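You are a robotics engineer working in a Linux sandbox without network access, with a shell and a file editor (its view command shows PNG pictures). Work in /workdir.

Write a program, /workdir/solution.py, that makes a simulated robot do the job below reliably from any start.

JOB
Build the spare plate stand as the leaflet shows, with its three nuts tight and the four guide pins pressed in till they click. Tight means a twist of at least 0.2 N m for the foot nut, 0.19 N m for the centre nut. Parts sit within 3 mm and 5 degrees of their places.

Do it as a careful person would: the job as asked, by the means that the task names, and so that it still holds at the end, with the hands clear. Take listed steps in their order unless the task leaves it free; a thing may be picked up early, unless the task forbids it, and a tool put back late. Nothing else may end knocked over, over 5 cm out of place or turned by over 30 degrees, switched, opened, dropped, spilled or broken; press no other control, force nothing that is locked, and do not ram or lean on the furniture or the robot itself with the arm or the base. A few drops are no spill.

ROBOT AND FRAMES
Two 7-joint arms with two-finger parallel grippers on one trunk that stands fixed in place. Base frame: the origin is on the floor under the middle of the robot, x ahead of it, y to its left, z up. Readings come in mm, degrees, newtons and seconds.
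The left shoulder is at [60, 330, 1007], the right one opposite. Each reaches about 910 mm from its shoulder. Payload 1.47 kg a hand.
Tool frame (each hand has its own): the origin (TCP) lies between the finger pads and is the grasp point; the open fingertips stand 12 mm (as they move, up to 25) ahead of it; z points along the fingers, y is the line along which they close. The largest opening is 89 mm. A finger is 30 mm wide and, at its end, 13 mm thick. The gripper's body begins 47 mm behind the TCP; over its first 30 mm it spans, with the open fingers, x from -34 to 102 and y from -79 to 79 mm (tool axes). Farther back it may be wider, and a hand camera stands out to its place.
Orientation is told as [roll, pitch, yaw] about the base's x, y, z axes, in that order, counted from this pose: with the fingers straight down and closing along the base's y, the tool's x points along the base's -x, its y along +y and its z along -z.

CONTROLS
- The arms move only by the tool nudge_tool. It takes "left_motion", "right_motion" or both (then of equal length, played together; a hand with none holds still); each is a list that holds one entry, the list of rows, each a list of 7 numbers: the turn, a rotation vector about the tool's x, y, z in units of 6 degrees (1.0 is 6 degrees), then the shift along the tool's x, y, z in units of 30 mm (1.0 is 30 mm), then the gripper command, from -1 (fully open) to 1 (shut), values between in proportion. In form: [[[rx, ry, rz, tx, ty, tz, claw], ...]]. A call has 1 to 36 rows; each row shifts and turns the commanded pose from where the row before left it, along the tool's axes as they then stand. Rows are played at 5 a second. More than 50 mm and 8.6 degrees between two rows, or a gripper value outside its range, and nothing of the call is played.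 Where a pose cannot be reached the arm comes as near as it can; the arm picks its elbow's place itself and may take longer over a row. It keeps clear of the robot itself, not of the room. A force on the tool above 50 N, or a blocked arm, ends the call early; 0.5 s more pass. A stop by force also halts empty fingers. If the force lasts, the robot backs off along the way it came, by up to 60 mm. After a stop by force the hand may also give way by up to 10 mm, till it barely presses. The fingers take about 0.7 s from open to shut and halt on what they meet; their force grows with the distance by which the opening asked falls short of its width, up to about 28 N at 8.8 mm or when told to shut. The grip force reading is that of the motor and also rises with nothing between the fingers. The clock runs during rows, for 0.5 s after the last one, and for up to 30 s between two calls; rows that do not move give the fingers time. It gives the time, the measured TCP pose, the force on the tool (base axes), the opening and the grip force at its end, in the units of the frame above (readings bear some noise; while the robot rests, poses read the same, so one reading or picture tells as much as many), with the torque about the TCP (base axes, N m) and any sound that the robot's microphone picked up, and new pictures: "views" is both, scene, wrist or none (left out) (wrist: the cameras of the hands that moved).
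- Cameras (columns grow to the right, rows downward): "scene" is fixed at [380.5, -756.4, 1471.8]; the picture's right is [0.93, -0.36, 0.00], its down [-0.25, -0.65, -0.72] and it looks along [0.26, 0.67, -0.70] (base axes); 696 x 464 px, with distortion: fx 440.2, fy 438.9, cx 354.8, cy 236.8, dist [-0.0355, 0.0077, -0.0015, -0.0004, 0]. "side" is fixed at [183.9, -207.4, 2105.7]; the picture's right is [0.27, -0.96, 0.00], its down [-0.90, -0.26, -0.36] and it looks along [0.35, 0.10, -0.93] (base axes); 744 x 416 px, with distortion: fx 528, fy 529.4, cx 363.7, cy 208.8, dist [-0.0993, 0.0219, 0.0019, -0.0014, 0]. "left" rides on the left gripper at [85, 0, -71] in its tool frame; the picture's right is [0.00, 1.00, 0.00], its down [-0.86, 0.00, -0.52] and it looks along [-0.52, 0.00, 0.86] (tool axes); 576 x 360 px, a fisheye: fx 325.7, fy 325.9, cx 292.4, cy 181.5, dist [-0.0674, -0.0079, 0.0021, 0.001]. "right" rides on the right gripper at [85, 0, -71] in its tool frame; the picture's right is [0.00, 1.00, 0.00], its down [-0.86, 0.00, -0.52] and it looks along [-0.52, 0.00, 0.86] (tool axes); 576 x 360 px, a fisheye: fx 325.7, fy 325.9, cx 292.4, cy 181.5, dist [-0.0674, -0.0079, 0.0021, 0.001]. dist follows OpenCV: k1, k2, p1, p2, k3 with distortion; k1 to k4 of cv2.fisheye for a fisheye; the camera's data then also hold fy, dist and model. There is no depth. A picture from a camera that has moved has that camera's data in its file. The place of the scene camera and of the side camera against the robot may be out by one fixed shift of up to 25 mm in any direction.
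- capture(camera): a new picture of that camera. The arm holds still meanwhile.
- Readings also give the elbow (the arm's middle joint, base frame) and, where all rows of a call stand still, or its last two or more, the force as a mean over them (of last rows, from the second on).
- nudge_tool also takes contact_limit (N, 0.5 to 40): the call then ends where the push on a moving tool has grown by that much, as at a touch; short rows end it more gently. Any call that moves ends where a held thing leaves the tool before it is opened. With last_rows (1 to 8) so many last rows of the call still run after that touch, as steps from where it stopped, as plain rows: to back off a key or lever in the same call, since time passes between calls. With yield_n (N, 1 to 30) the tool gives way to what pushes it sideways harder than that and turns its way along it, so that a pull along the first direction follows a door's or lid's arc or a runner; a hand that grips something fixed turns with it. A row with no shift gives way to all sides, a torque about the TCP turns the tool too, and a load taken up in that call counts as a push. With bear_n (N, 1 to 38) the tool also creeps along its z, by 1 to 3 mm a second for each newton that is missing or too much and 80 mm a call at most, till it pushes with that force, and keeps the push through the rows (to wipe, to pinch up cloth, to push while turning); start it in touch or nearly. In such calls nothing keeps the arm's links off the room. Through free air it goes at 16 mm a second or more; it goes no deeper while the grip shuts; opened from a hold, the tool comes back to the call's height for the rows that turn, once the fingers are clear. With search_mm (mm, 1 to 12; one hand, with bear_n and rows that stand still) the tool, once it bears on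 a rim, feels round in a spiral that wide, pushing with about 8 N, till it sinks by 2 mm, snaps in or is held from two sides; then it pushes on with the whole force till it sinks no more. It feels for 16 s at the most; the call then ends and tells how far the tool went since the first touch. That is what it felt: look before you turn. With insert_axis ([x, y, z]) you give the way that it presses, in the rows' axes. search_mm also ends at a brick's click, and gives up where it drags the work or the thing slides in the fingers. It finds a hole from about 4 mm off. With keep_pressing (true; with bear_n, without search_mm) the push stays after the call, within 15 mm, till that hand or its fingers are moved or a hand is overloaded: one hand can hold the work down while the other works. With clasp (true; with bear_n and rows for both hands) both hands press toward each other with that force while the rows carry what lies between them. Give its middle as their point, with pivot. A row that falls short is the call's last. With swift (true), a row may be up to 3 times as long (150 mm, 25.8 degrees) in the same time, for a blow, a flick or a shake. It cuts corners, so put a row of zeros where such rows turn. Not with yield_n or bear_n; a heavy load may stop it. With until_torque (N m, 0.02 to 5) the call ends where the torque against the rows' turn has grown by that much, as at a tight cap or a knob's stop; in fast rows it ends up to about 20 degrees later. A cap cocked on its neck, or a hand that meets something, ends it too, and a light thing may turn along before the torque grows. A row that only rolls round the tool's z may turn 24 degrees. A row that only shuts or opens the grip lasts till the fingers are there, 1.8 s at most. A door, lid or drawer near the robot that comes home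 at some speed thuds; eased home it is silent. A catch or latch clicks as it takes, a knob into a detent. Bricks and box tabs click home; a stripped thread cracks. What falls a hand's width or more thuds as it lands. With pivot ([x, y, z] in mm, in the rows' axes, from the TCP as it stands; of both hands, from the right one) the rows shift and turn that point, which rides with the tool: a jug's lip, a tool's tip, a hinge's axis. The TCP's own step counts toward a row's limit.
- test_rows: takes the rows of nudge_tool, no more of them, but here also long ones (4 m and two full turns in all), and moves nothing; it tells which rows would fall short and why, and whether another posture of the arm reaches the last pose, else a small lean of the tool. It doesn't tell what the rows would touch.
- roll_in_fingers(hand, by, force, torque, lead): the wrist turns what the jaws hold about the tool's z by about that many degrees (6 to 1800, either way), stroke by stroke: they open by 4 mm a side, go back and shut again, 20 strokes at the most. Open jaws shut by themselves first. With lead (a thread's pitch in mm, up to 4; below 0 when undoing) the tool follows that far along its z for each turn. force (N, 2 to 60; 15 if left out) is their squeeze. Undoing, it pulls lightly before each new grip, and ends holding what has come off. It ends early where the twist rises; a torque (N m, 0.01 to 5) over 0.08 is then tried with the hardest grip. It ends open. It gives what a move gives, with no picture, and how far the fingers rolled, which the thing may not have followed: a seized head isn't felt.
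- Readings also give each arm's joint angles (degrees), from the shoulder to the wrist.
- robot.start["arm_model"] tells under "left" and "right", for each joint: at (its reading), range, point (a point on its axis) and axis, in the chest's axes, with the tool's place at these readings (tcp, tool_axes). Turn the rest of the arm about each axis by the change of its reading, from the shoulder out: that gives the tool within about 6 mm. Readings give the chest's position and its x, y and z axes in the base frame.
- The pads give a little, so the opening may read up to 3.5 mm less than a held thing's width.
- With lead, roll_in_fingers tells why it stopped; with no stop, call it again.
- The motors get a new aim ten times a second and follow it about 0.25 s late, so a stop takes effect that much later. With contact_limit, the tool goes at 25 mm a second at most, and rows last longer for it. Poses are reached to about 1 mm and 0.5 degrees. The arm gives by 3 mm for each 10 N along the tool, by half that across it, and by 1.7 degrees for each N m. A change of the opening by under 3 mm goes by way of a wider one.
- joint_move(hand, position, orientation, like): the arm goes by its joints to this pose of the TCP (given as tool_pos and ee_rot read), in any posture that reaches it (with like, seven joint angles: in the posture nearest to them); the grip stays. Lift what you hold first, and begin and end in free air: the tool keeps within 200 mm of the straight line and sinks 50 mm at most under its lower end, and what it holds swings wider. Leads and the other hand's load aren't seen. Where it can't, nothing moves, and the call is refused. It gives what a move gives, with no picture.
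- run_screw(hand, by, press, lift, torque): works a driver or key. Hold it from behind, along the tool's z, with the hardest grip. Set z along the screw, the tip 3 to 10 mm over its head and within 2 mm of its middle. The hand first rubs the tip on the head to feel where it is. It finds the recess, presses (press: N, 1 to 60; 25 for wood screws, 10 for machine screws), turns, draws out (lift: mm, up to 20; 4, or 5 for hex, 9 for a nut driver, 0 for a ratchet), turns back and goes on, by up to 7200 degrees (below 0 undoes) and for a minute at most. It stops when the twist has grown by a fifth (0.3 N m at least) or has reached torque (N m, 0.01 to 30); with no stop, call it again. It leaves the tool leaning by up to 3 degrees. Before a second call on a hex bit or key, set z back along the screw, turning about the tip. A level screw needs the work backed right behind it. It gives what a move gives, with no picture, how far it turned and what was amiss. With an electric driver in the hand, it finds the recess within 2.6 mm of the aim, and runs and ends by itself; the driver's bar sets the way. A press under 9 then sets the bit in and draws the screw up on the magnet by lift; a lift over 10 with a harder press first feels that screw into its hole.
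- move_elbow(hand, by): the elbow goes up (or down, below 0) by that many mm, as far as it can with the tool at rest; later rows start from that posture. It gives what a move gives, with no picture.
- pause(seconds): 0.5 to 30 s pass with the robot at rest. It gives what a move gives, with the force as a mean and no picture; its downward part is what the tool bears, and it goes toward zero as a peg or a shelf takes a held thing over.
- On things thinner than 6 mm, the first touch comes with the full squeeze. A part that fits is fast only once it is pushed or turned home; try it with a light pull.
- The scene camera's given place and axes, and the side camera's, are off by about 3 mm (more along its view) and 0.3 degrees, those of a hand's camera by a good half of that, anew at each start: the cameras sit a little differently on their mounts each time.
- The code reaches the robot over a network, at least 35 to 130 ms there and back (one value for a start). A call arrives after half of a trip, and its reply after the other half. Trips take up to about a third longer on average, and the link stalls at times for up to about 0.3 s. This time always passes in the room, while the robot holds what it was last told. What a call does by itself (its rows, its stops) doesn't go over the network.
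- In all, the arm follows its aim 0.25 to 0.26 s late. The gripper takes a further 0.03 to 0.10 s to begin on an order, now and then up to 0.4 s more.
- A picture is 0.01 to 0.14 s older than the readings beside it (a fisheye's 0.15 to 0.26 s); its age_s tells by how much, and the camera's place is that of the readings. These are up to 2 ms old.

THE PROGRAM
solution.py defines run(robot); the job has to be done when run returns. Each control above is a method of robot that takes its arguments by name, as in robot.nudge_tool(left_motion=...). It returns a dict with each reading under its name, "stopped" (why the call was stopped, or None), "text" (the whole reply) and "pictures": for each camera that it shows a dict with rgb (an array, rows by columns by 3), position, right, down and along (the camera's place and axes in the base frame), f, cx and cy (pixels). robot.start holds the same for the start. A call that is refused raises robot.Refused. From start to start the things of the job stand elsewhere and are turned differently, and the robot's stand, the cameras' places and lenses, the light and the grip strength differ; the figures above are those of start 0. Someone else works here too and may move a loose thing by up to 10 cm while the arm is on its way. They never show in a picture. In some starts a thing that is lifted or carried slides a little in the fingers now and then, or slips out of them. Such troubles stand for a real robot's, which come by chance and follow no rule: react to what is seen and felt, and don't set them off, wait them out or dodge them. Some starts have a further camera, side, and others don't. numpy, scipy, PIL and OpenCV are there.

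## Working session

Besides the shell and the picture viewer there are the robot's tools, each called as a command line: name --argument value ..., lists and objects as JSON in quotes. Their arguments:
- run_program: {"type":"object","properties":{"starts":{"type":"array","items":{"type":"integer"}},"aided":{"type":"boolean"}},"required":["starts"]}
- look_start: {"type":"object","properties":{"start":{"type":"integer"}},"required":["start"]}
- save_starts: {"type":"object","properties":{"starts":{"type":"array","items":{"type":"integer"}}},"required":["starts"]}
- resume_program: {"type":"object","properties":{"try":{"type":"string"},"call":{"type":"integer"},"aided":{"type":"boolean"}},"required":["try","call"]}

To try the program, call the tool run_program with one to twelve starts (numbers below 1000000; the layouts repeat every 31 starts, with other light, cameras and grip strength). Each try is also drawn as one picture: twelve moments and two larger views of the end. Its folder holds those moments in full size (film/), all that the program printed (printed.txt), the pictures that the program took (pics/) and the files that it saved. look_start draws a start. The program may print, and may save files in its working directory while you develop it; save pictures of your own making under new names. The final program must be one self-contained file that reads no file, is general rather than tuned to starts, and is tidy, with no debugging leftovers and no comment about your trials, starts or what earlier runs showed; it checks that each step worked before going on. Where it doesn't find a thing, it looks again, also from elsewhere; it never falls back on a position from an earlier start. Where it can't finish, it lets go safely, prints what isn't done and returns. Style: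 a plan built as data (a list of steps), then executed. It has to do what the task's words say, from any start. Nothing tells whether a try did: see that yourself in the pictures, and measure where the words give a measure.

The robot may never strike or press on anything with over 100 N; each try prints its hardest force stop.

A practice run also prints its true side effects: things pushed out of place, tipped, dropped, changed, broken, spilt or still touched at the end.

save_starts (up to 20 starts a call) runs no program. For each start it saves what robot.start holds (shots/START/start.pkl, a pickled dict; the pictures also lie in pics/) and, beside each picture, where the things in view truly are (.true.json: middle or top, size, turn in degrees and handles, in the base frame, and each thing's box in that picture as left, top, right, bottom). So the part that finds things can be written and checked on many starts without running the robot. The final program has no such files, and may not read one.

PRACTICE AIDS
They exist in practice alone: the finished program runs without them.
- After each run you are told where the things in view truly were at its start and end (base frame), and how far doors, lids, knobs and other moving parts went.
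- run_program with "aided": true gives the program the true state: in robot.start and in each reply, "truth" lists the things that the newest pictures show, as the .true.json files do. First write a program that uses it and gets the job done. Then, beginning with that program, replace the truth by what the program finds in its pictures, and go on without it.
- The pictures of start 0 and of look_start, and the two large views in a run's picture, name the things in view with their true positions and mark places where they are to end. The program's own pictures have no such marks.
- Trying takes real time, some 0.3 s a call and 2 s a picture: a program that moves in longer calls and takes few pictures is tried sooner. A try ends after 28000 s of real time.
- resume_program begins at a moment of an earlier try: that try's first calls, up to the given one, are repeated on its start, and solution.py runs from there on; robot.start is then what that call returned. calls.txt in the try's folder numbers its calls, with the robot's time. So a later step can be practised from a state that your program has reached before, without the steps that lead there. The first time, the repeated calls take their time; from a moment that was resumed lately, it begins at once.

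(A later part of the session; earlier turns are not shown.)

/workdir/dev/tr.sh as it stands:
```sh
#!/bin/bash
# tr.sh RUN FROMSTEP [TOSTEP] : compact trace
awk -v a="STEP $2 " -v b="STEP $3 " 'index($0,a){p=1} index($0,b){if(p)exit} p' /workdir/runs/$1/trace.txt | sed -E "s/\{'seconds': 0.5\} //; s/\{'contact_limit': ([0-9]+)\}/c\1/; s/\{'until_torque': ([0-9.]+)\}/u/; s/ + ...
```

```bash
cd /workdir; cat dev/x4.py; grep -h "fit .* tighten\|fit f tighten" runs/0{17,18,19,20}*/trace.txt | cut -c1-200; W=170 dev/tr.sh 022_start3 14 15 | head -60; sed -n 1,50p runs/022_start3/trace.txt | cut -c1-220 | tail -32
```

```text
def set_in_x(self, seat):
    arm, thing, parent = self.arm, self.load, self.parent_of(seat)
    inside = inv(parent.pose) @ self.move.goal
    def over(height, offset=(0, 0)):
        return shifted(parent.pose @ inside, (*offset, height)) @ self.grasp
    def err():
        return six(inv(parent.pose @ inside) @ arm.pose @ inv(self.grasp))[[3, 4]], (arm.pose @ inv(self.grasp) - parent.pose @ inside)[:3, 3]
    def aim():
        v = arm.look(); self.see_load(v); self.sight_stand(parent, v)
    def down(): return (-arm.pose[2, :3]).round(4).tolist()
    self.travel(over(seat.entry + 22)); aim()
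    for way in ('bear', 'search', 'push'):
      for offset in ((0, 0), (1, 0), (0, 1), (-1, 0), (0, -1), (2, 2)):
        arm.go(over(seat.entry + 9)); aim()
        arm.settle(over(seat.entry + 3, offset), 0.6, inv(self.grasp)[:3, 3])
        t = DEV['t']; e0 = err()[1]
        if way == 'push':
            arm.feel(over(2, offset), 8, 2)
            for i in range(3):
                arm.wait(); note('   push', *err(), arm.force)
                arm.play([shifted(arm.pose, arm.force * (0.25, 0.25, 0) - (0, 0, max(0, 7 - arm.force[2]) * 0.3))])
        else:
            arm.feel(over(3, offset), 3, 3); e1 = err()[1]
            if way == 'bear':
                try: arm.play([arm.pose] * 10, bear_n=7, yield_n=1, insert_axis=down())
                except Trouble as e: note(str(e)); arm.play([arm.pose] * 10, bear_n=7, yield_n=1)
            else:
                arm.play([arm.pose] * 2, bear_n=7, search_mm=3, insert_axis=down())
        note('RESULT', way, offset, e0, e1, '->', *err(), arm.force, DEV['t'] - t, arm.clicks)
        arm.ease()
        arm.go(raised(arm.pose, seat.entry + 9 - err()[1][2]), 6)
    raise SystemError
Job.set_in = set_in_x
  [216 419] fit f tighten foot nut [479.59 103.03 758.24   0.     0.02  90.04] change [ 0.21 -0.05 -0.44  0.    0.   -0.  ] sup 0.72
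  [337 691] fit f tighten foot nut [478.97 -52.92 758.99  -0.01   0.01  89.87] change [-0.08  0.07  0.51 -0.    0.    0.  ] sup 0.98
  [215 426] fit f tighten foot nut [580.17  53.67 757.61   0.     0.01  90.17] change [ 0.48  0.3  -1.13 -0.    0.   -0.  ] sup 0.87
  [349 729] fit f tighten foot nut [ 578.47 -102.04  758.13    0.      0.01   89.46] change [-0.96  0.32 -0.6  -0.    0.    0.  ] sup 0.76
  [232 450] fit f tighten foot nut [629.59 102.65 758.41   0.01   0.01  90.07] change [-0.48  0.34 -0.22 -0.    0.   -0.  ] sup 0.86
  [377 740] fit f tighten foot nut [629.86 -52.32 757.07   0.     0.01  89.7 ] change [-0.13 -0.45 -1.47 -0.    0.   -0.  ] sup 0.82
  [207 416] fit f tighten foot nut [630.43  53.31 759.56   0.01   0.01  90.02] change [-0.21 -0.17  0.77  0.    0.    0.  ] sup 0.9
  [328 684] fit f tighten foot nut [ 629.89 -102.96  758.04    0.      0.     90.03] change [-0.93  0.06 -0.73  0.    0.    0.  ] sup 0.77
  [239 480] fit f tighten foot nut [630.37 152.59 759.13   0.01   0.01  89.98] change [ 0.33 -0.48  0.37  0.    0.   -0.  ] sup 0.81
  [379 775] fit f tighten foot nut [629.35  -3.57 758.05   0.     0.01  89.68] change [-0.57  0.14 -0.58 -0.    0.   -0.  ] sup 0.87
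  [255 488] fit f tighten foot nut [581.49  53.17 756.3    0.     0.02  90.18] change [ 1.4   0.15 -2.37  0.    0.    0.  ] sup 0.84
  [378 765] fit f tighten foot nut [ 580.13 -101.54  758.49   -0.      0.01   88.89] change [-0.2  -0.26 -0.18  0.    0.    0.  ] sup 0.87
 [214 0] STEP 14 press in guide pin 1
 [214 0] plan fit right guide pin [732.09 -93.82 740. 0. 0. 0. ] lean 10.0 cost 1.32 goal [579.38 85.96 903.96] cpu 3.2
215 323.6 l16 [401.7 450.7 1082.1] [-0.2 0.0 179.7] F[-0.4 -0.2 1.3] T[-0.04 -0.02 -0.01] w89.2 0.1 
216 328.4 r20 [727.3 -101.5 840.8] [-0.2 9.9 -105.0] F[0.0 0.3 -1.3] T[-0.04 0.01 -0.01] w25.6 0.1 
217 329.5 pause r [727.4 -101.4 841.3] [-0.1 10.0 -105.0] F[-0.3 -0.5 0.1] T[0.01 -0.02 0.0] w25.6 0.1 
 [218 330] fit still_there fit guide pin [732.63 -93.56 740. 0. 0. 0. ] change [0.54 0.26 0. 0. 0. 0. ] sup 1.0
219 331.9 r3 c8 [732.5 -102.7 809.9] [-0.1 9.9 -105.0] F[-0.2 -0.1 0.4] T[0.03 0.02 -0.03] w25.6 0.1 
220 333.5 r2 c8 [731.1 -102.0 785.5] [-0.1 9.9 -105.0] F[-0.4 -0.3 -0.1] T[0.0 0.01 0.0] w25.6 0.0 
221 334.6 pause r [731.1 -102.0 785.7] [-0.1 10.0 -105.0] F[0.6 -0.7 0.2] T[-0.04 0.03 -0.03] w25.6 0.1 
 [222 335] fit still_there fit guide pin [732.8 -93.44 740. 0. 0. 0. ] change [0.17 0.12 0. 0. 0. 0. ] sup 0.98
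223 335.9 r1 [730.2 -102.5 780.3] [0.5 10.4 -104.9] F[-1.2 -0.2 0.6] T[0.03 -0.03 0.0] w25.6 0.0 
224 337.1 r1 [730.0 -102.4 780.0] [0.5 10.4 -104.9] F[-0.3 -0.3 0.3] T[-0.02 -0.01 0.01] w13.5 27.6 
225 338.2 pause r [730.0 -102.4 780.0] [0.5 10.4 -104.9] F[-0.5 0.5 1.5] T[-0.01 0.01 0.01] w13.5 27.9 
 [226 338] fit carry_out take guide pin [732.82 -93.58 740.03 -0.01 -0.48 0.01] change [0.12 -0.17 0.03 0.11 -0. 0. ] sup 0.9
227 339.8 r3 [730.1 -102.2 804.9] [0.4 10.3 -104.9] F[0.7 1.0 -0.9] T[-0.02 -0.01 0.01] w13.5 27.8 
228 345.3 r22 [572.4 90.9 977.9] [0.0 10.3 149.9] F[0.7 0.3 1.3] T[-0.02 -0.02 -0.01] w13.5 27.9 
229 346.4 pause r [572.1 91.0 975.1] [0.3 10.2 150.1] F[0.5 -0.5 0.6] T[-0.02 0.03 0.0] w13.5 27.5 
 [230 346] load guide pin change [-0.03 -0.1 0.49 -0.01 0.03 0.02] sup 1.0 mid [580.26 85.4 954.89] ([580.0 86.0 955.0] -40.0 0)
 [230 346] fit aim sight_stand carrier [630.19 24.66 901.98 0.01 -0.01 89.85] change [0.82 0.7 0.04 0. 0. -0.14] sup 0.94
231 347.9 r1 [571.2 92.6 959.9] [-0.1 10.1 150.0] F[0.0 -0.7 -0.7] T[-0.05 0.0 0.01] w13.5 27.9 
232 349.0 pause r [571.5 92.8 959.8] [-0.1 10.1 150.0] F[-0.2 -1.0 -1.3] T[0.02 0.0 -0.04] w13.5 28.1 
 [233 349] load guide pin change [-0. -0.07 0.37 -0. 0.01 0.02] sup 0.9 mid [579.66 87.32 939.45] ([579.0 88.0 939.0] -40.0 1)
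 [233 349] fit aim sight_stand carrier [630.38 24.68 901.98 0.01 -0.01 89.85] change [0.19 0.02 0.01 -0. 0. 0. ] sup 0.96
234 350.3 r1 [572.7 92.0 954.4] [-0.1 10.5 149.6] F[-0.1 -0.3 -0.1] T[-0.02 0.0 -0.02] w13.5 27.4 
235 351.1 r1 [571.8 93.7 954.7] [-0.1 10.5 149.6] F[0.3 -0.3 0.3] T[-0.01 0.03 0.05] w13.5 27.6 
236 351.9 r1 [573.1 92.4 953.9] [0.6 10.0 150.2] F[0.9 -0.4 -0.1] T[0.04 0.02 0.02] w13.5 28.3 
237 353.4 r3 c3 [572.7 92.1 950.9] [-0.2 10.1 150.0] F[0.2 0.5 -0.4] T[0.0 -0.01 0.0] w13.5 27.7 STOP row 3 (right): contact; the commanded pose now lies on the row's lin
238 356.0 r10 {'bear_n': 7 'yield_n': 1 'insert_axis': [-0.1754 0.0034 0.9845]} [572.2 92.5 947.5] [-0.4 10.3 150.0] F[-1.0 -0.5 5.5] T[-0.06 -0.01 -0.03] w13.5 28.3 
 [238 356] RESULT bear (0 0) [0.4 -0.18 10.23] [0.32 -0.05 7.25] -> [0.14 0.39] [0.02 0.4 3.88] [-1. -0.5 5.5] 4.1 0
239 356.9 r1 [572.1 92.3 948.6] [-0.2 10.5 150.1] F[-0.4 0.1 4.7] T[-0.01 -0.02 0.04] w13.5 28.1 
240 357.9 r2 [571.8 91.2 956.1] [0.1 10.2 150.1] F[-0.5 0.5 -1.5] T[0.05 0.02 0.01] w13.5 27.6 
241 358.7 r1 [572.7 91.4 960.7] [0.2 10.2 149.6] F[0.1 -0.6 -3.0] T[-0.02 -0.01 -0.02] w13.5 28.1 
242 359.8 pause r [572.7 91.5 960.8] [0.2 10.3 149.6] F[1.7 -0.7 -2.3] T[-0.06 0.02 -0.01] w13.5 28.0 
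 [243 360] load guide pin change [0.01 -0.19 0.79 0. 0. 0.04] sup 0.95 mid [580.88 85.93 940.9 ] ([580.0 87.0 941.0] -40.0 0)
 [243 360] fit aim sight_stand carrier [630.39 24.6 901.99 0.01 -0.01 89.07] change [0.01 -0.08 0.01 0. 0. -0.79] sup 0.36
press in guide pin 1: the carrier is not where it was
244 361.1 r1 [572.9 92.5 960.3] [0.2 10.2 149.6] F[0.6 -0.7 -1.3] T[-0.04 0.01 0.01] w13.5 27.9 
245 362.1 r1 [572.9 92.5 976.1] [0.1 10.2 149.7] F[0.5 0.9 -0.3] T[0.03 0.03 0.02] w13.5 27.9 
246 367.7 r22 [728.5 -102.1 805.1] [0.5 10.6 -105.1] F[-0.3 0.3 -1.0] T[0.0 -0.01 0.02] w13.5 27.9 
247 368.8 pause r [728.6 -102.4 805.6] [0.5 10.6 -105.1] F[-0.3 -0.1 -0.1] T[0.01 0.01 -0.01] w13.5 27.4 
 [248 369] load guide pin change [-0.06 -0.05 -1.72 -0.01 0.03 0.01] sup 1.0 mid [731.28 -93.46 783.25] ([731.0 -93.0 784.0] 64.0 0)
249 369.9 r1 [730.9 -103.0 789.9] [0.6 10.5 -105.1] F[0.1 -0.5 0.5] T[0.04 0.04 -0.04] w13.5 27.8 
250 371.5 r4 c3 [730.6 -102.6 781.4] [0.6 10.3 -104.6] F[-0.8 -0.6 0.7] T[0.0 -0.03 -0.03] w13.5 28.2 STOP row 4 (right): contact; the commanded pose now lies on the row'
251 372.5 r1 [730.6 -102.6 781.4] [0.6 10.3 -104.6] F[-1.1 -0.2 0.2] T[0.05 0.04 -0.01] w25.6 0.1 
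252 373.5 r2 [730.2 -102.0 817.3] [0.7 10.4 -104.6] F[-0.1 -0.3 -0.3] T[0.02 0.01 -0.02] w25.6 0.1 
253 374.6 pause r [730.2 -102.0 817.2] [0.6 10.3 -104.6] F[0.3 0.3 -0.2] T[0.02 -0.01 -0.01] w25.6 0.1 
 [254 375] fit still_there fit guide pin [733.29 -93.65 740.03 -0.01 -0.48 0.01] change [0.47 -0.07 0. -0. 0. 0. ] sup 0.98
 [254 375] STEP 14 press in guide pin 1
 [254 375] plan fit right guide pin [733.29 -93.65 740.03 -0.01 -0.48 0.01] lean 10.0 cost 1.32 goal [580.54 86.8 904. ] cpu 2.32
255 378.3 r2 [731.3 -102.9 842.9] [0.6 9.8 -105.1] F[0.6 0.0 0.3] T[0.01 -0.02 0.01] w25.6 0.2 
256 379.4 pause r [730.8 -102.6 841.9] [0.5 9.8 -105.1] F[0.1 0.8 -0.6] T[0.02 -0.01 -0.04] w25.6 0.1 
 [257 379] fit still_there fit guide pin [733.31 -93.66 740.03 -0.01 -0.48 0.01] change [0.02 -0.02 -0. -0. 0. 0. ] sup 0.94
258 381.6 r3 c8 [731.4 -101.8 810.0] [0.5 10.3 -105.1] F[-0.4 -0.8 0.3] T[0.04 -0.04 0.0] w25.6 0.1 
259 383.3 r2 c8 [730.7 -101.7 783.8] [0.5 10.2 -104.6] F[-0.1 -0.1 0.1] T[0.03 -0.02 -0.02] w25.6 0.2 
260 384.4 pause r [730.5 -101.9 784.3] [0.5 10.3 -104.6] F[0.2 0.1 -0.1] T[0.0 -0.03 -0.03] w25.6 0.0 
 [261 384] fit still_there fit guide pin [733.88 -93.79 740.03 -0.01 -0.48 0.01] change [0.57 -0.12 -0. -0. 0. 0. ] sup 1.0
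262 385.6 r1 [731.8 -102.2 781.4] [0.4 9.8 -105.1] F[0.6 -0.1 0.4] T[0.02 0.01 -0.01] w25.6 0.1 
263 386.6 r1 [732.1 -102.2 780.9] [0.4 9.8 -105.1] F[-0.2 0.4 -0.2] T[-0.01 0.02 0.03] w13.9 27.9 
264 387.8 pause r [732.1 -102.2 780.9] [0.4 9.8 -105.1] F[-0.5 -1.0 0.5] T[0.01 0.01 0.02] w13.9 27.8 
 [265 388] fit carry_out take guide pin [734.7 -93.8 740.03 0.03 -0.38 -0.17] change [0.14 0.17 -0. 0.03 0.03 0. ] sup 0.95
  [230 346] fit aim sight_stand carrier [630.19  24.66 901.98   0.01  -0.01  89.85] change [ 0.82  0.7   0.04  0.    0.   -0.14] sup 0.94
231 347.9 nudge r1  [571.2, 92.6, 959.9] [-0.1, 10.1, 150.0] F[0.0, -0.7, -0.7] T[-0.05, 0.0, 0.01] w13.5 27.9  
232 349.0 pause r {'seconds': 0.5} [571.5, 92.8, 959.8] [-0.1, 10.1, 150.0] F[-0.2, -1.0, -1.3] T[0.02, 0.0, -0.04] w13.5 28.1  
  [233 349] load guide pin change [-0.   -0.07  0.37 -0.    0.01  0.02] sup 0.9 mid [579.66  87.32 939.45] ([579.0, 88.0, 939.0], -40.0, 1)
  [233 349] fit aim sight_stand carrier [630.38  24.68 901.98   0.01  -0.01  89.85] change [ 0.19  0.02  0.01 -0.    0.    0.  ] sup 0.96
234 350.3 nudge r1  [572.7, 92.0, 954.4] [-0.1, 10.5, 149.6] F[-0.1, -0.3, -0.1] T[-0.02, 0.0, -0.02] w13.5 27.4  
235 351.1 nudge r1  [571.8, 93.7, 954.7] [-0.1, 10.5, 149.6] F[0.3, -0.3, 0.3] T[-0.01, 0.03, 0.05] w13.5 27.6  
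236 351.9 nudge r1  [573.1, 92.4, 953.9] [0.6, 10.0, 150.2] F[0.9, -0.4, -0.1] T[0.04, 0.02, 0.02] w13.5 28.3  
237 353.4 nudge r3 {'contact_limit': 3} [572.7, 92.1, 950.9] [-0.2, 10.1, 150.0] F[0.2, 0.5, -0.4] T[0.0, -0.01, 0.0] w13.5 27.7 STOP row 3 (right): contact; the commanded pose now lies on the row's line, as far along as
238 356.0 nudge r10 {'bear_n': 7, 'yield_n': 1, 'insert_axis': [-0.1754, 0.0034, 0.9845]} [572.2, 92.5, 947.5] [-0.4, 10.3, 150.0] F[-1.0, -0.5, 5.5] T[-0.06, -0.01, -0.03] w13.5 28.3  
  [238 356] RESULT bear (0, 0) [ 0.4  -0.18 10.23] [ 0.32 -0.05  7.25] -> [0.14 0.39] [0.02 0.4  3.88] [-1.  -0.5  5.5] 4.1 0
239 356.9 nudge r1  [572.1, 92.3, 948.6] [-0.2, 10.5, 150.1] F[-0.4, 0.1, 4.7] T[-0.01, -0.02, 0.04] w13.5 28.1  
240 357.9 nudge r2  [571.8, 91.2, 956.1] [0.1, 10.2, 150.1] F[-0.5, 0.5, -1.5] T[0.05, 0.02, 0.01] w13.5 27.6  
241 358.7 nudge r1  [572.7, 91.4, 960.7] [0.2, 10.2, 149.6] F[0.1, -0.6, -3.0] T[-0.02, -0.01, -0.02] w13.5 28.1  
242 359.8 pause r {'seconds': 0.5} [572.7, 91.5, 960.8] [0.2, 10.3, 149.6] F[1.7, -0.7, -2.3] T[-0.06, 0.02, -0.01] w13.5 28.0  
  [243 360] load guide pin change [ 0.01 -0.19  0.79  0.    0.    0.04] sup 0.95 mid [580.88  85.93 940.9 ] ([580.0, 87.0, 941.0], -40.0, 0)
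  [243 360] fit aim sight_stand carrier [630.39  24.6  901.99   0.01  -0.01  89.07] change [ 0.01 -0.08  0.01  0.    0.   -0.79] sup 0.36
press in guide pin 1: the carrier is not where it was
244 361.1 nudge r1  [572.9, 92.5, 960.3] [0.2, 10.2, 149.6] F[0.6, -0.7, -1.3] T[-0.04, 0.01, 0.01] w13.5 27.9  
245 362.1 nudge r1  [572.9, 92.5, 976.1] [0.1, 10.2, 149.7] F[0.5, 0.9, -0.3] T[0.03, 0.03, 0.02] w13.5 27.9  
246 367.7 nudge r22  [728.5, -102.1, 805.1] [0.5, 10.6, -105.1] F[-0.3, 0.3, -1.0] T[0.0, -0.01, 0.02] w13.5 27.9  
247 368.8 pause r {'seconds': 0.5} [728.6, -102.4, 805.6] [0.5, 10.6, -105.1] F[-0.3, -0.1, -0.1] T[0.01, 0.01, -0.01] w13.5 27.4  
  [248 369] load guide pin change [-0.06 -0.05 -1.72 -0.01  0.03  0.01] sup 1.0 mid [731.28 -93.46 783.25] ([731.0, -93.0, 784.0], 64.0, 0)
249 369.9 nudge r1  [730.9, -103.0, 789.9] [0.6, 10.5, -105.1] F[0.1, -0.5, 0.5] T[0.04, 0.04, -0.04] w13.5 27.8  
250 371.5 nudge r4 {'contact_limit': 3} [730.6, -102.6, 781.4] [0.6, 10.3, -104.6] F[-0.8, -0.6, 0.7] T[0.0, -0.03, -0.03] w13.5 28.2 STOP row 4 (right): contact; the commanded pose now lies on the row's line, as far alo
251 372.5 nudge r1  [730.6, -102.6, 781.4] [0.6, 10.3, -104.6] F[-1.1, -0.2, 0.2] T[0.05, 0.04, -0.01] w25.6 0.1  
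252 373.5 nudge r2  [730.2, -102.0, 817.3] [0.7, 10.4, -104.6] F[-0.1, -0.3, -0.3] T[0.02, 0.01, -0.02] w25.6 0.1  
253 374.6 pause r {'seconds': 0.5} [730.2, -102.0, 817.2] [0.6, 10.3, -104.6] F[0.3, 0.3, -0.2] T[0.02, -0.01, -0.01] w25.6 0.1  
  [254 375] fit still_there fit guide pin [733.29 -93.65 740.03  -0.01  -0.48   0.01] change [ 0.47 -0.07  0.   -0.    0.    0.  ] sup 0.98
  [254 375] STEP 14 press in guide pin 1
  [254 375] plan fit right guide pin [733.29 -93.65 740.03  -0.01  -0.48   0.01] lean 10.0 cost 1.32 goal [580.54  86.8  904.  ] cpu 2.32
255 378.3 nudge r2  [731.3, -102.9, 842.9] [0.6, 9.8, -105.1] F[0.6, 0.0, 0.3] T[0.01, -0.02, 0.01] w25.6 0.2  
```

```bash
cd /workdir; for r in 021_start3 021_start5 021_start12; do echo $r; grep -h "height\|STEP" runs/$r/trace.txt | sed -E 's/ +/ /g; s/\[[0-9]+ [0-9]+\]//g' | tr '\n' ' ' | sed 's/STEP/\n STEP/g' | cut -c1-220; echo; done; W=175 dev/tr.sh 021_start3 8 9 | tail -22
```

```text
021_start3
  
 STEP 0 find the base   
 STEP 1 find the parts   
 STEP 2 set the column on the base   height 14.23   height -0.47   
 STEP 8 put the slide in the column   height 49.1   height -0.4   
 STEP 9 lay the carrier on the slide   height 15.83   height 0.83   
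 STEP 10 put on the centre nut   height 6.53   height 6.53   
 STEP 12 lay rail 1   height 2.91   height 1.56   height 1.36   
 STEP 13 lay rail 2   height 0.59   
 STEP 14 press in guide pin 1   height 7.92   height 7.63   height 8.1   height 7.91   height 8.05   height 7.74   
 STEP 14 press in guide pin 1   height 6.5   height 7.83   height 7.61   height 7.89   height 6.91   height 7.01   
 STEP 14 press in guide pin 1   height 7.96   height 6.41   height 2.04   height 7.77   height 4.27   height 3.87   
 STEP 14 press in guide pin 1   height 7.45   height 7.88   height 8.06   height 7.34   height 6.47   height 6.86 

021_start5
  
 STEP 0 find the base   
 STEP 1 find the parts   
 STEP 2 set the column on the base   height 13.04   height -0.06   
 STEP 8 put the slide in the column   height 46.84   height -0.06   
 STEP 9 lay the carrier on the slide   height 15.59   height -0.41   
 STEP 10 put on the centre nut   height 10.95   height 6.92   height 7.02   
 STEP 12 lay rail 1   height -0.31   
 STEP 13 lay rail 2   height 4.59   height 4.91   height 5.86   height 5.74   height -0.58   
 STEP 14 press in guide pin 1   height 6.69   height 7.07   height 6.92   height 6.78   height 6.01   height 7.85   
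 STEP 14 press in guide pin 1   height 6.63   height 6.82   height 6.65   height 7.09   height 7.28   height 6.89   
 STEP 14 press in guide pin 1   height 6.95   height 7.41   height 7.39   height 7.5   height 6.99   height 7.19   
 STEP 14 press in guide pin 1 

021_start12
  
 STEP 0 find the base   
 STEP 1 find the parts   
 STEP 2 set the column on the base   height 14.06   height -0.14   
 STEP 8 put the slide in the column   height 48.01   height 0.11   
 STEP 9 lay the carrier on the slide   height 15.74   height 0.84   
 STEP 10 put on the centre nut   height 6.71   height 6.51   
 STEP 12 lay rail 1   height 1.38   height 0.43   
 STEP 13 lay rail 2   height 1.13   height 1.03   
 STEP 14 press in guide pin 1   height 7.07   height 7.44   height 7.48   height 7.49   height 6.97   height 5.41   height 2.97   
 STEP 14 press in guide pin 1   height 7.0   height 6.98   height 6.08   height 6.77   height 6.09   height 5.75   
 STEP 14 press in guide pin 1   height 7.4   height 7.67   height 6.5   height 8.85   height 7.57   height 7.93   
 STEP 14 press in guide pin 1   height 6.38   height 6.79   height 6.56   height 7.49   height 6.03   height 4.44 

84 151.4 l1 [776.4 118.7 824.9] [0.0 18.1 -165.8] F[-0.2 1.0 0.7] T[0.13 -0.07 0.03] w42.9 28.0 
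85 152.5 pause l [776.4 118.6 824.9] [0.0 18.1 -165.8] F[-0.5 0.6 -0.8] T[0.13 -0.08 0.0] w42.9 27.7 
 [86 152] fit carry_out take slide [778.48 118.91 739.99 -0.08 -0.04 14.2 ] change [0.04 -0.2 -0.01 -0.07 -0.05 -0. ] sup 0.71
87 154.1 l3 [776.3 118.2 849.6] [0.1 17.8 -165.8] F[-0.6 -0.5 -3.8] T[0.0 0.02 0.02] w42.9 28.3 
88 159.5 l20 [629.4 25.7 996.5] [-0.3 18.0 89.8] F[0.9 -0.5 -2.1] T[0.01 -0.01 0.0] w42.9 27.5 
89 160.7 pause l [629.5 25.7 996.3] [-0.2 18.0 89.8] F[-0.3 -0.1 -1.9] T[-0.02 -0.01 0.03] w42.9 27.7 
 [90 161] load slide change [-0.29 -0.14 -0.19 0.07 -0.05 -0.02] sup 0.77 mid [629.68 23.37 956.7 ] ([630.0 24.0 957.0] 90.0 0)
 [90 161] fit take_aim sight_stand column [629.12 24.2 752.94 0. -0.01 90.02] change [-0.3 -0.67 -0.01 0.01 0. 0.11] sup 0.96
91 162.7 l1 [629.6 26.8 981.4] [-0.2 18.0 89.8] F[-0.1 -0.2 -3.7] T[0.01 0.02 -0.01] w42.9 27.5 
92 163.8 pause l [629.6 26.8 981.6] [-0.3 18.0 89.8] F[-0.4 -0.6 -1.7] T[-0.04 -0.03 0.0] w42.9 28.4 
 [93 164] load slide change [-0.27 0.14 -0.15 0.17 -0.04 -0.16] sup 0.78 mid [629.64 24.5 942.03] ([630.0 25.0 943.0] 90.0 0)
 [93 164] fit take_aim sight_stand column [629.07 24.26 752.93 0. -0.01 90.04] change [-0.05 0.06 -0.01 0. 0. 0.02] sup 0.94
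94 165.1 l1 [628.0 26.3 977.5] [-0.2 18.0 90.3] F[-0.5 1.5 -2.8] T[-0.01 0.01 0.02] w42.9 27.1 
95 166.0 l1 [629.4 26.9 978.0] [-0.2 18.0 90.1] F[-0.1 -0.5 -3.5] T[0.01 -0.01 0.0] w42.9 27.9 
96 167.4 l4 c4 [628.9 27.0 968.1] [-0.3 18.0 89.8] F[1.2 0.0 -2.3] T[-0.02 -0.01 0.01] w42.9 28.0 
 [96 167] height 49.1
97 170.2 l4 c9 [629.5 26.2 918.6] [-0.3 18.1 89.8] F[-1.6 0.6 1.2] T[-0.12 0.03 -0.02] w42.9 27.9 
 [97 170] height -0.4
98 171.6 l1 [629.4 26.2 918.8] [-0.3 18.1 89.8] F[-0.2 0.6 -0.1] T[-0.01 -0.01 -0.02] w54.8 0.0 
99 173.1 l3 [627.7 26.4 962.1] [-0.3 18.1 89.8] F[0.0 -0.8 -0.5] T[0.03 0.01 -0.04] w54.8 0.1 
100 174.2 pause l [627.6 26.4 962.2] [-0.3 18.1 89.8] F[0.2 -0.7 1.3] T[-0.01 -0.02 0.01] w54.8 0.1 
 [101 174] fit set_in confirm slide [629.36 24.19 833.91 -0.07 0.01 -90.24] change [0.29 -0.05 -0.02 0. 0.06 -0.27] sup 0.83
```

```bash
cd /workdir; cat dev/vv.py; OMP_NUM_THREADS=1 python dev/vv.py 022_start3 233 243; grep -h "sight_stand" runs/02*/trace.txt | awk '{print $NF}' | sort -n | head -20 | tr '\n' ' '; grep -c sight_stand runs/02*/trace.txt | tr '\n' ' '
```

```text
UPTO='g'; exec(open('/workdir/dev/vt.py').read().split('def fingers')[0])
exec('names='+open('/workdir/dev/vt.py').read().split('\nnames=')[1])
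KINDS={k.name:k for k in list(globals().values()) if isinstance(k,Kind)}
def logs(run):
    L=pickle.load(open(f'/workdir/runs/{run}/views.pkl','rb'))
    return {e['call']:e for e in L}
def view_of(e):
    pic=dict(e['pic'],rgb=cv2.imdecode(e['pic']['rgb'],1))
    return View(pic,fingers(e['width']).grown(1.5).at(e['pose']),e['mount'],e.get('offset',0))
def others_of(e,kind,P):
    return union(KINDS[n].solids.at(p) for n,p,l,ld in e['things'] if not (n==kind.name and norm(p[:3,3]-P[:3,3])<12) and not ld)
def six(P): return np.r_[P[:3,3],Rotation.from_matrix(P[:3,:3]).as_euler('xyz',degrees=True)]
if __name__=='__main__' and len(sys.argv)>2:
    L=logs(sys.argv[1]); ims=[]
    for c in sys.argv[2:]:
        e=L[int(c)]; v=view_of(e)
        full=cv2.imdecode(e['pic']['rgb'],1)[...,::-1]; full=cv2.copyMakeBorder(cv2.resize(full,(420,262)),0,158,0,0,0); cv2.putText(full,c+' '+e['by'],(5,290),0,.6,(255,255,255)); ims.append(full)
        for n,p0,P,s,who in e.get('fits',[])[:3]:
            im=overlay(v,KINDS[n],P,420,others_of(e,KINDS[n],P)); cv2.putText(im,f'{c} {who} {s:.2f}',(5,18),0,.6,(0,255,255)); ims.append(im)
    sheet(ims,4)
0.0 0.0 0.0 0.0 0.0 0.0 0.0 0.0 0.0 0.0 0.0 0.0 0.0 0.0 0.0 0.0 0.0 0.0 0.0 0.0 runs/020_start11/trace.txt:16 runs/020_start12/trace.txt:14 runs/020_start3/trace.txt:15 runs/020_start4/trace.txt:11 runs/020_start5/trace.txt:15 runs/020_start7/trace.txt:15 runs/021_start11/trace.txt:17 runs/021_start12/trace.txt:38 runs/021_start3/trace.txt:38 runs/021_start4/trace.txt:2 runs/021_start5/trace.txt:38 runs/021_start7/trace.txt:21 runs/022_start3/trace.txt:24 runs/023_start12/trace.txt:0 runs/023_start5/trace.txt:0 
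```

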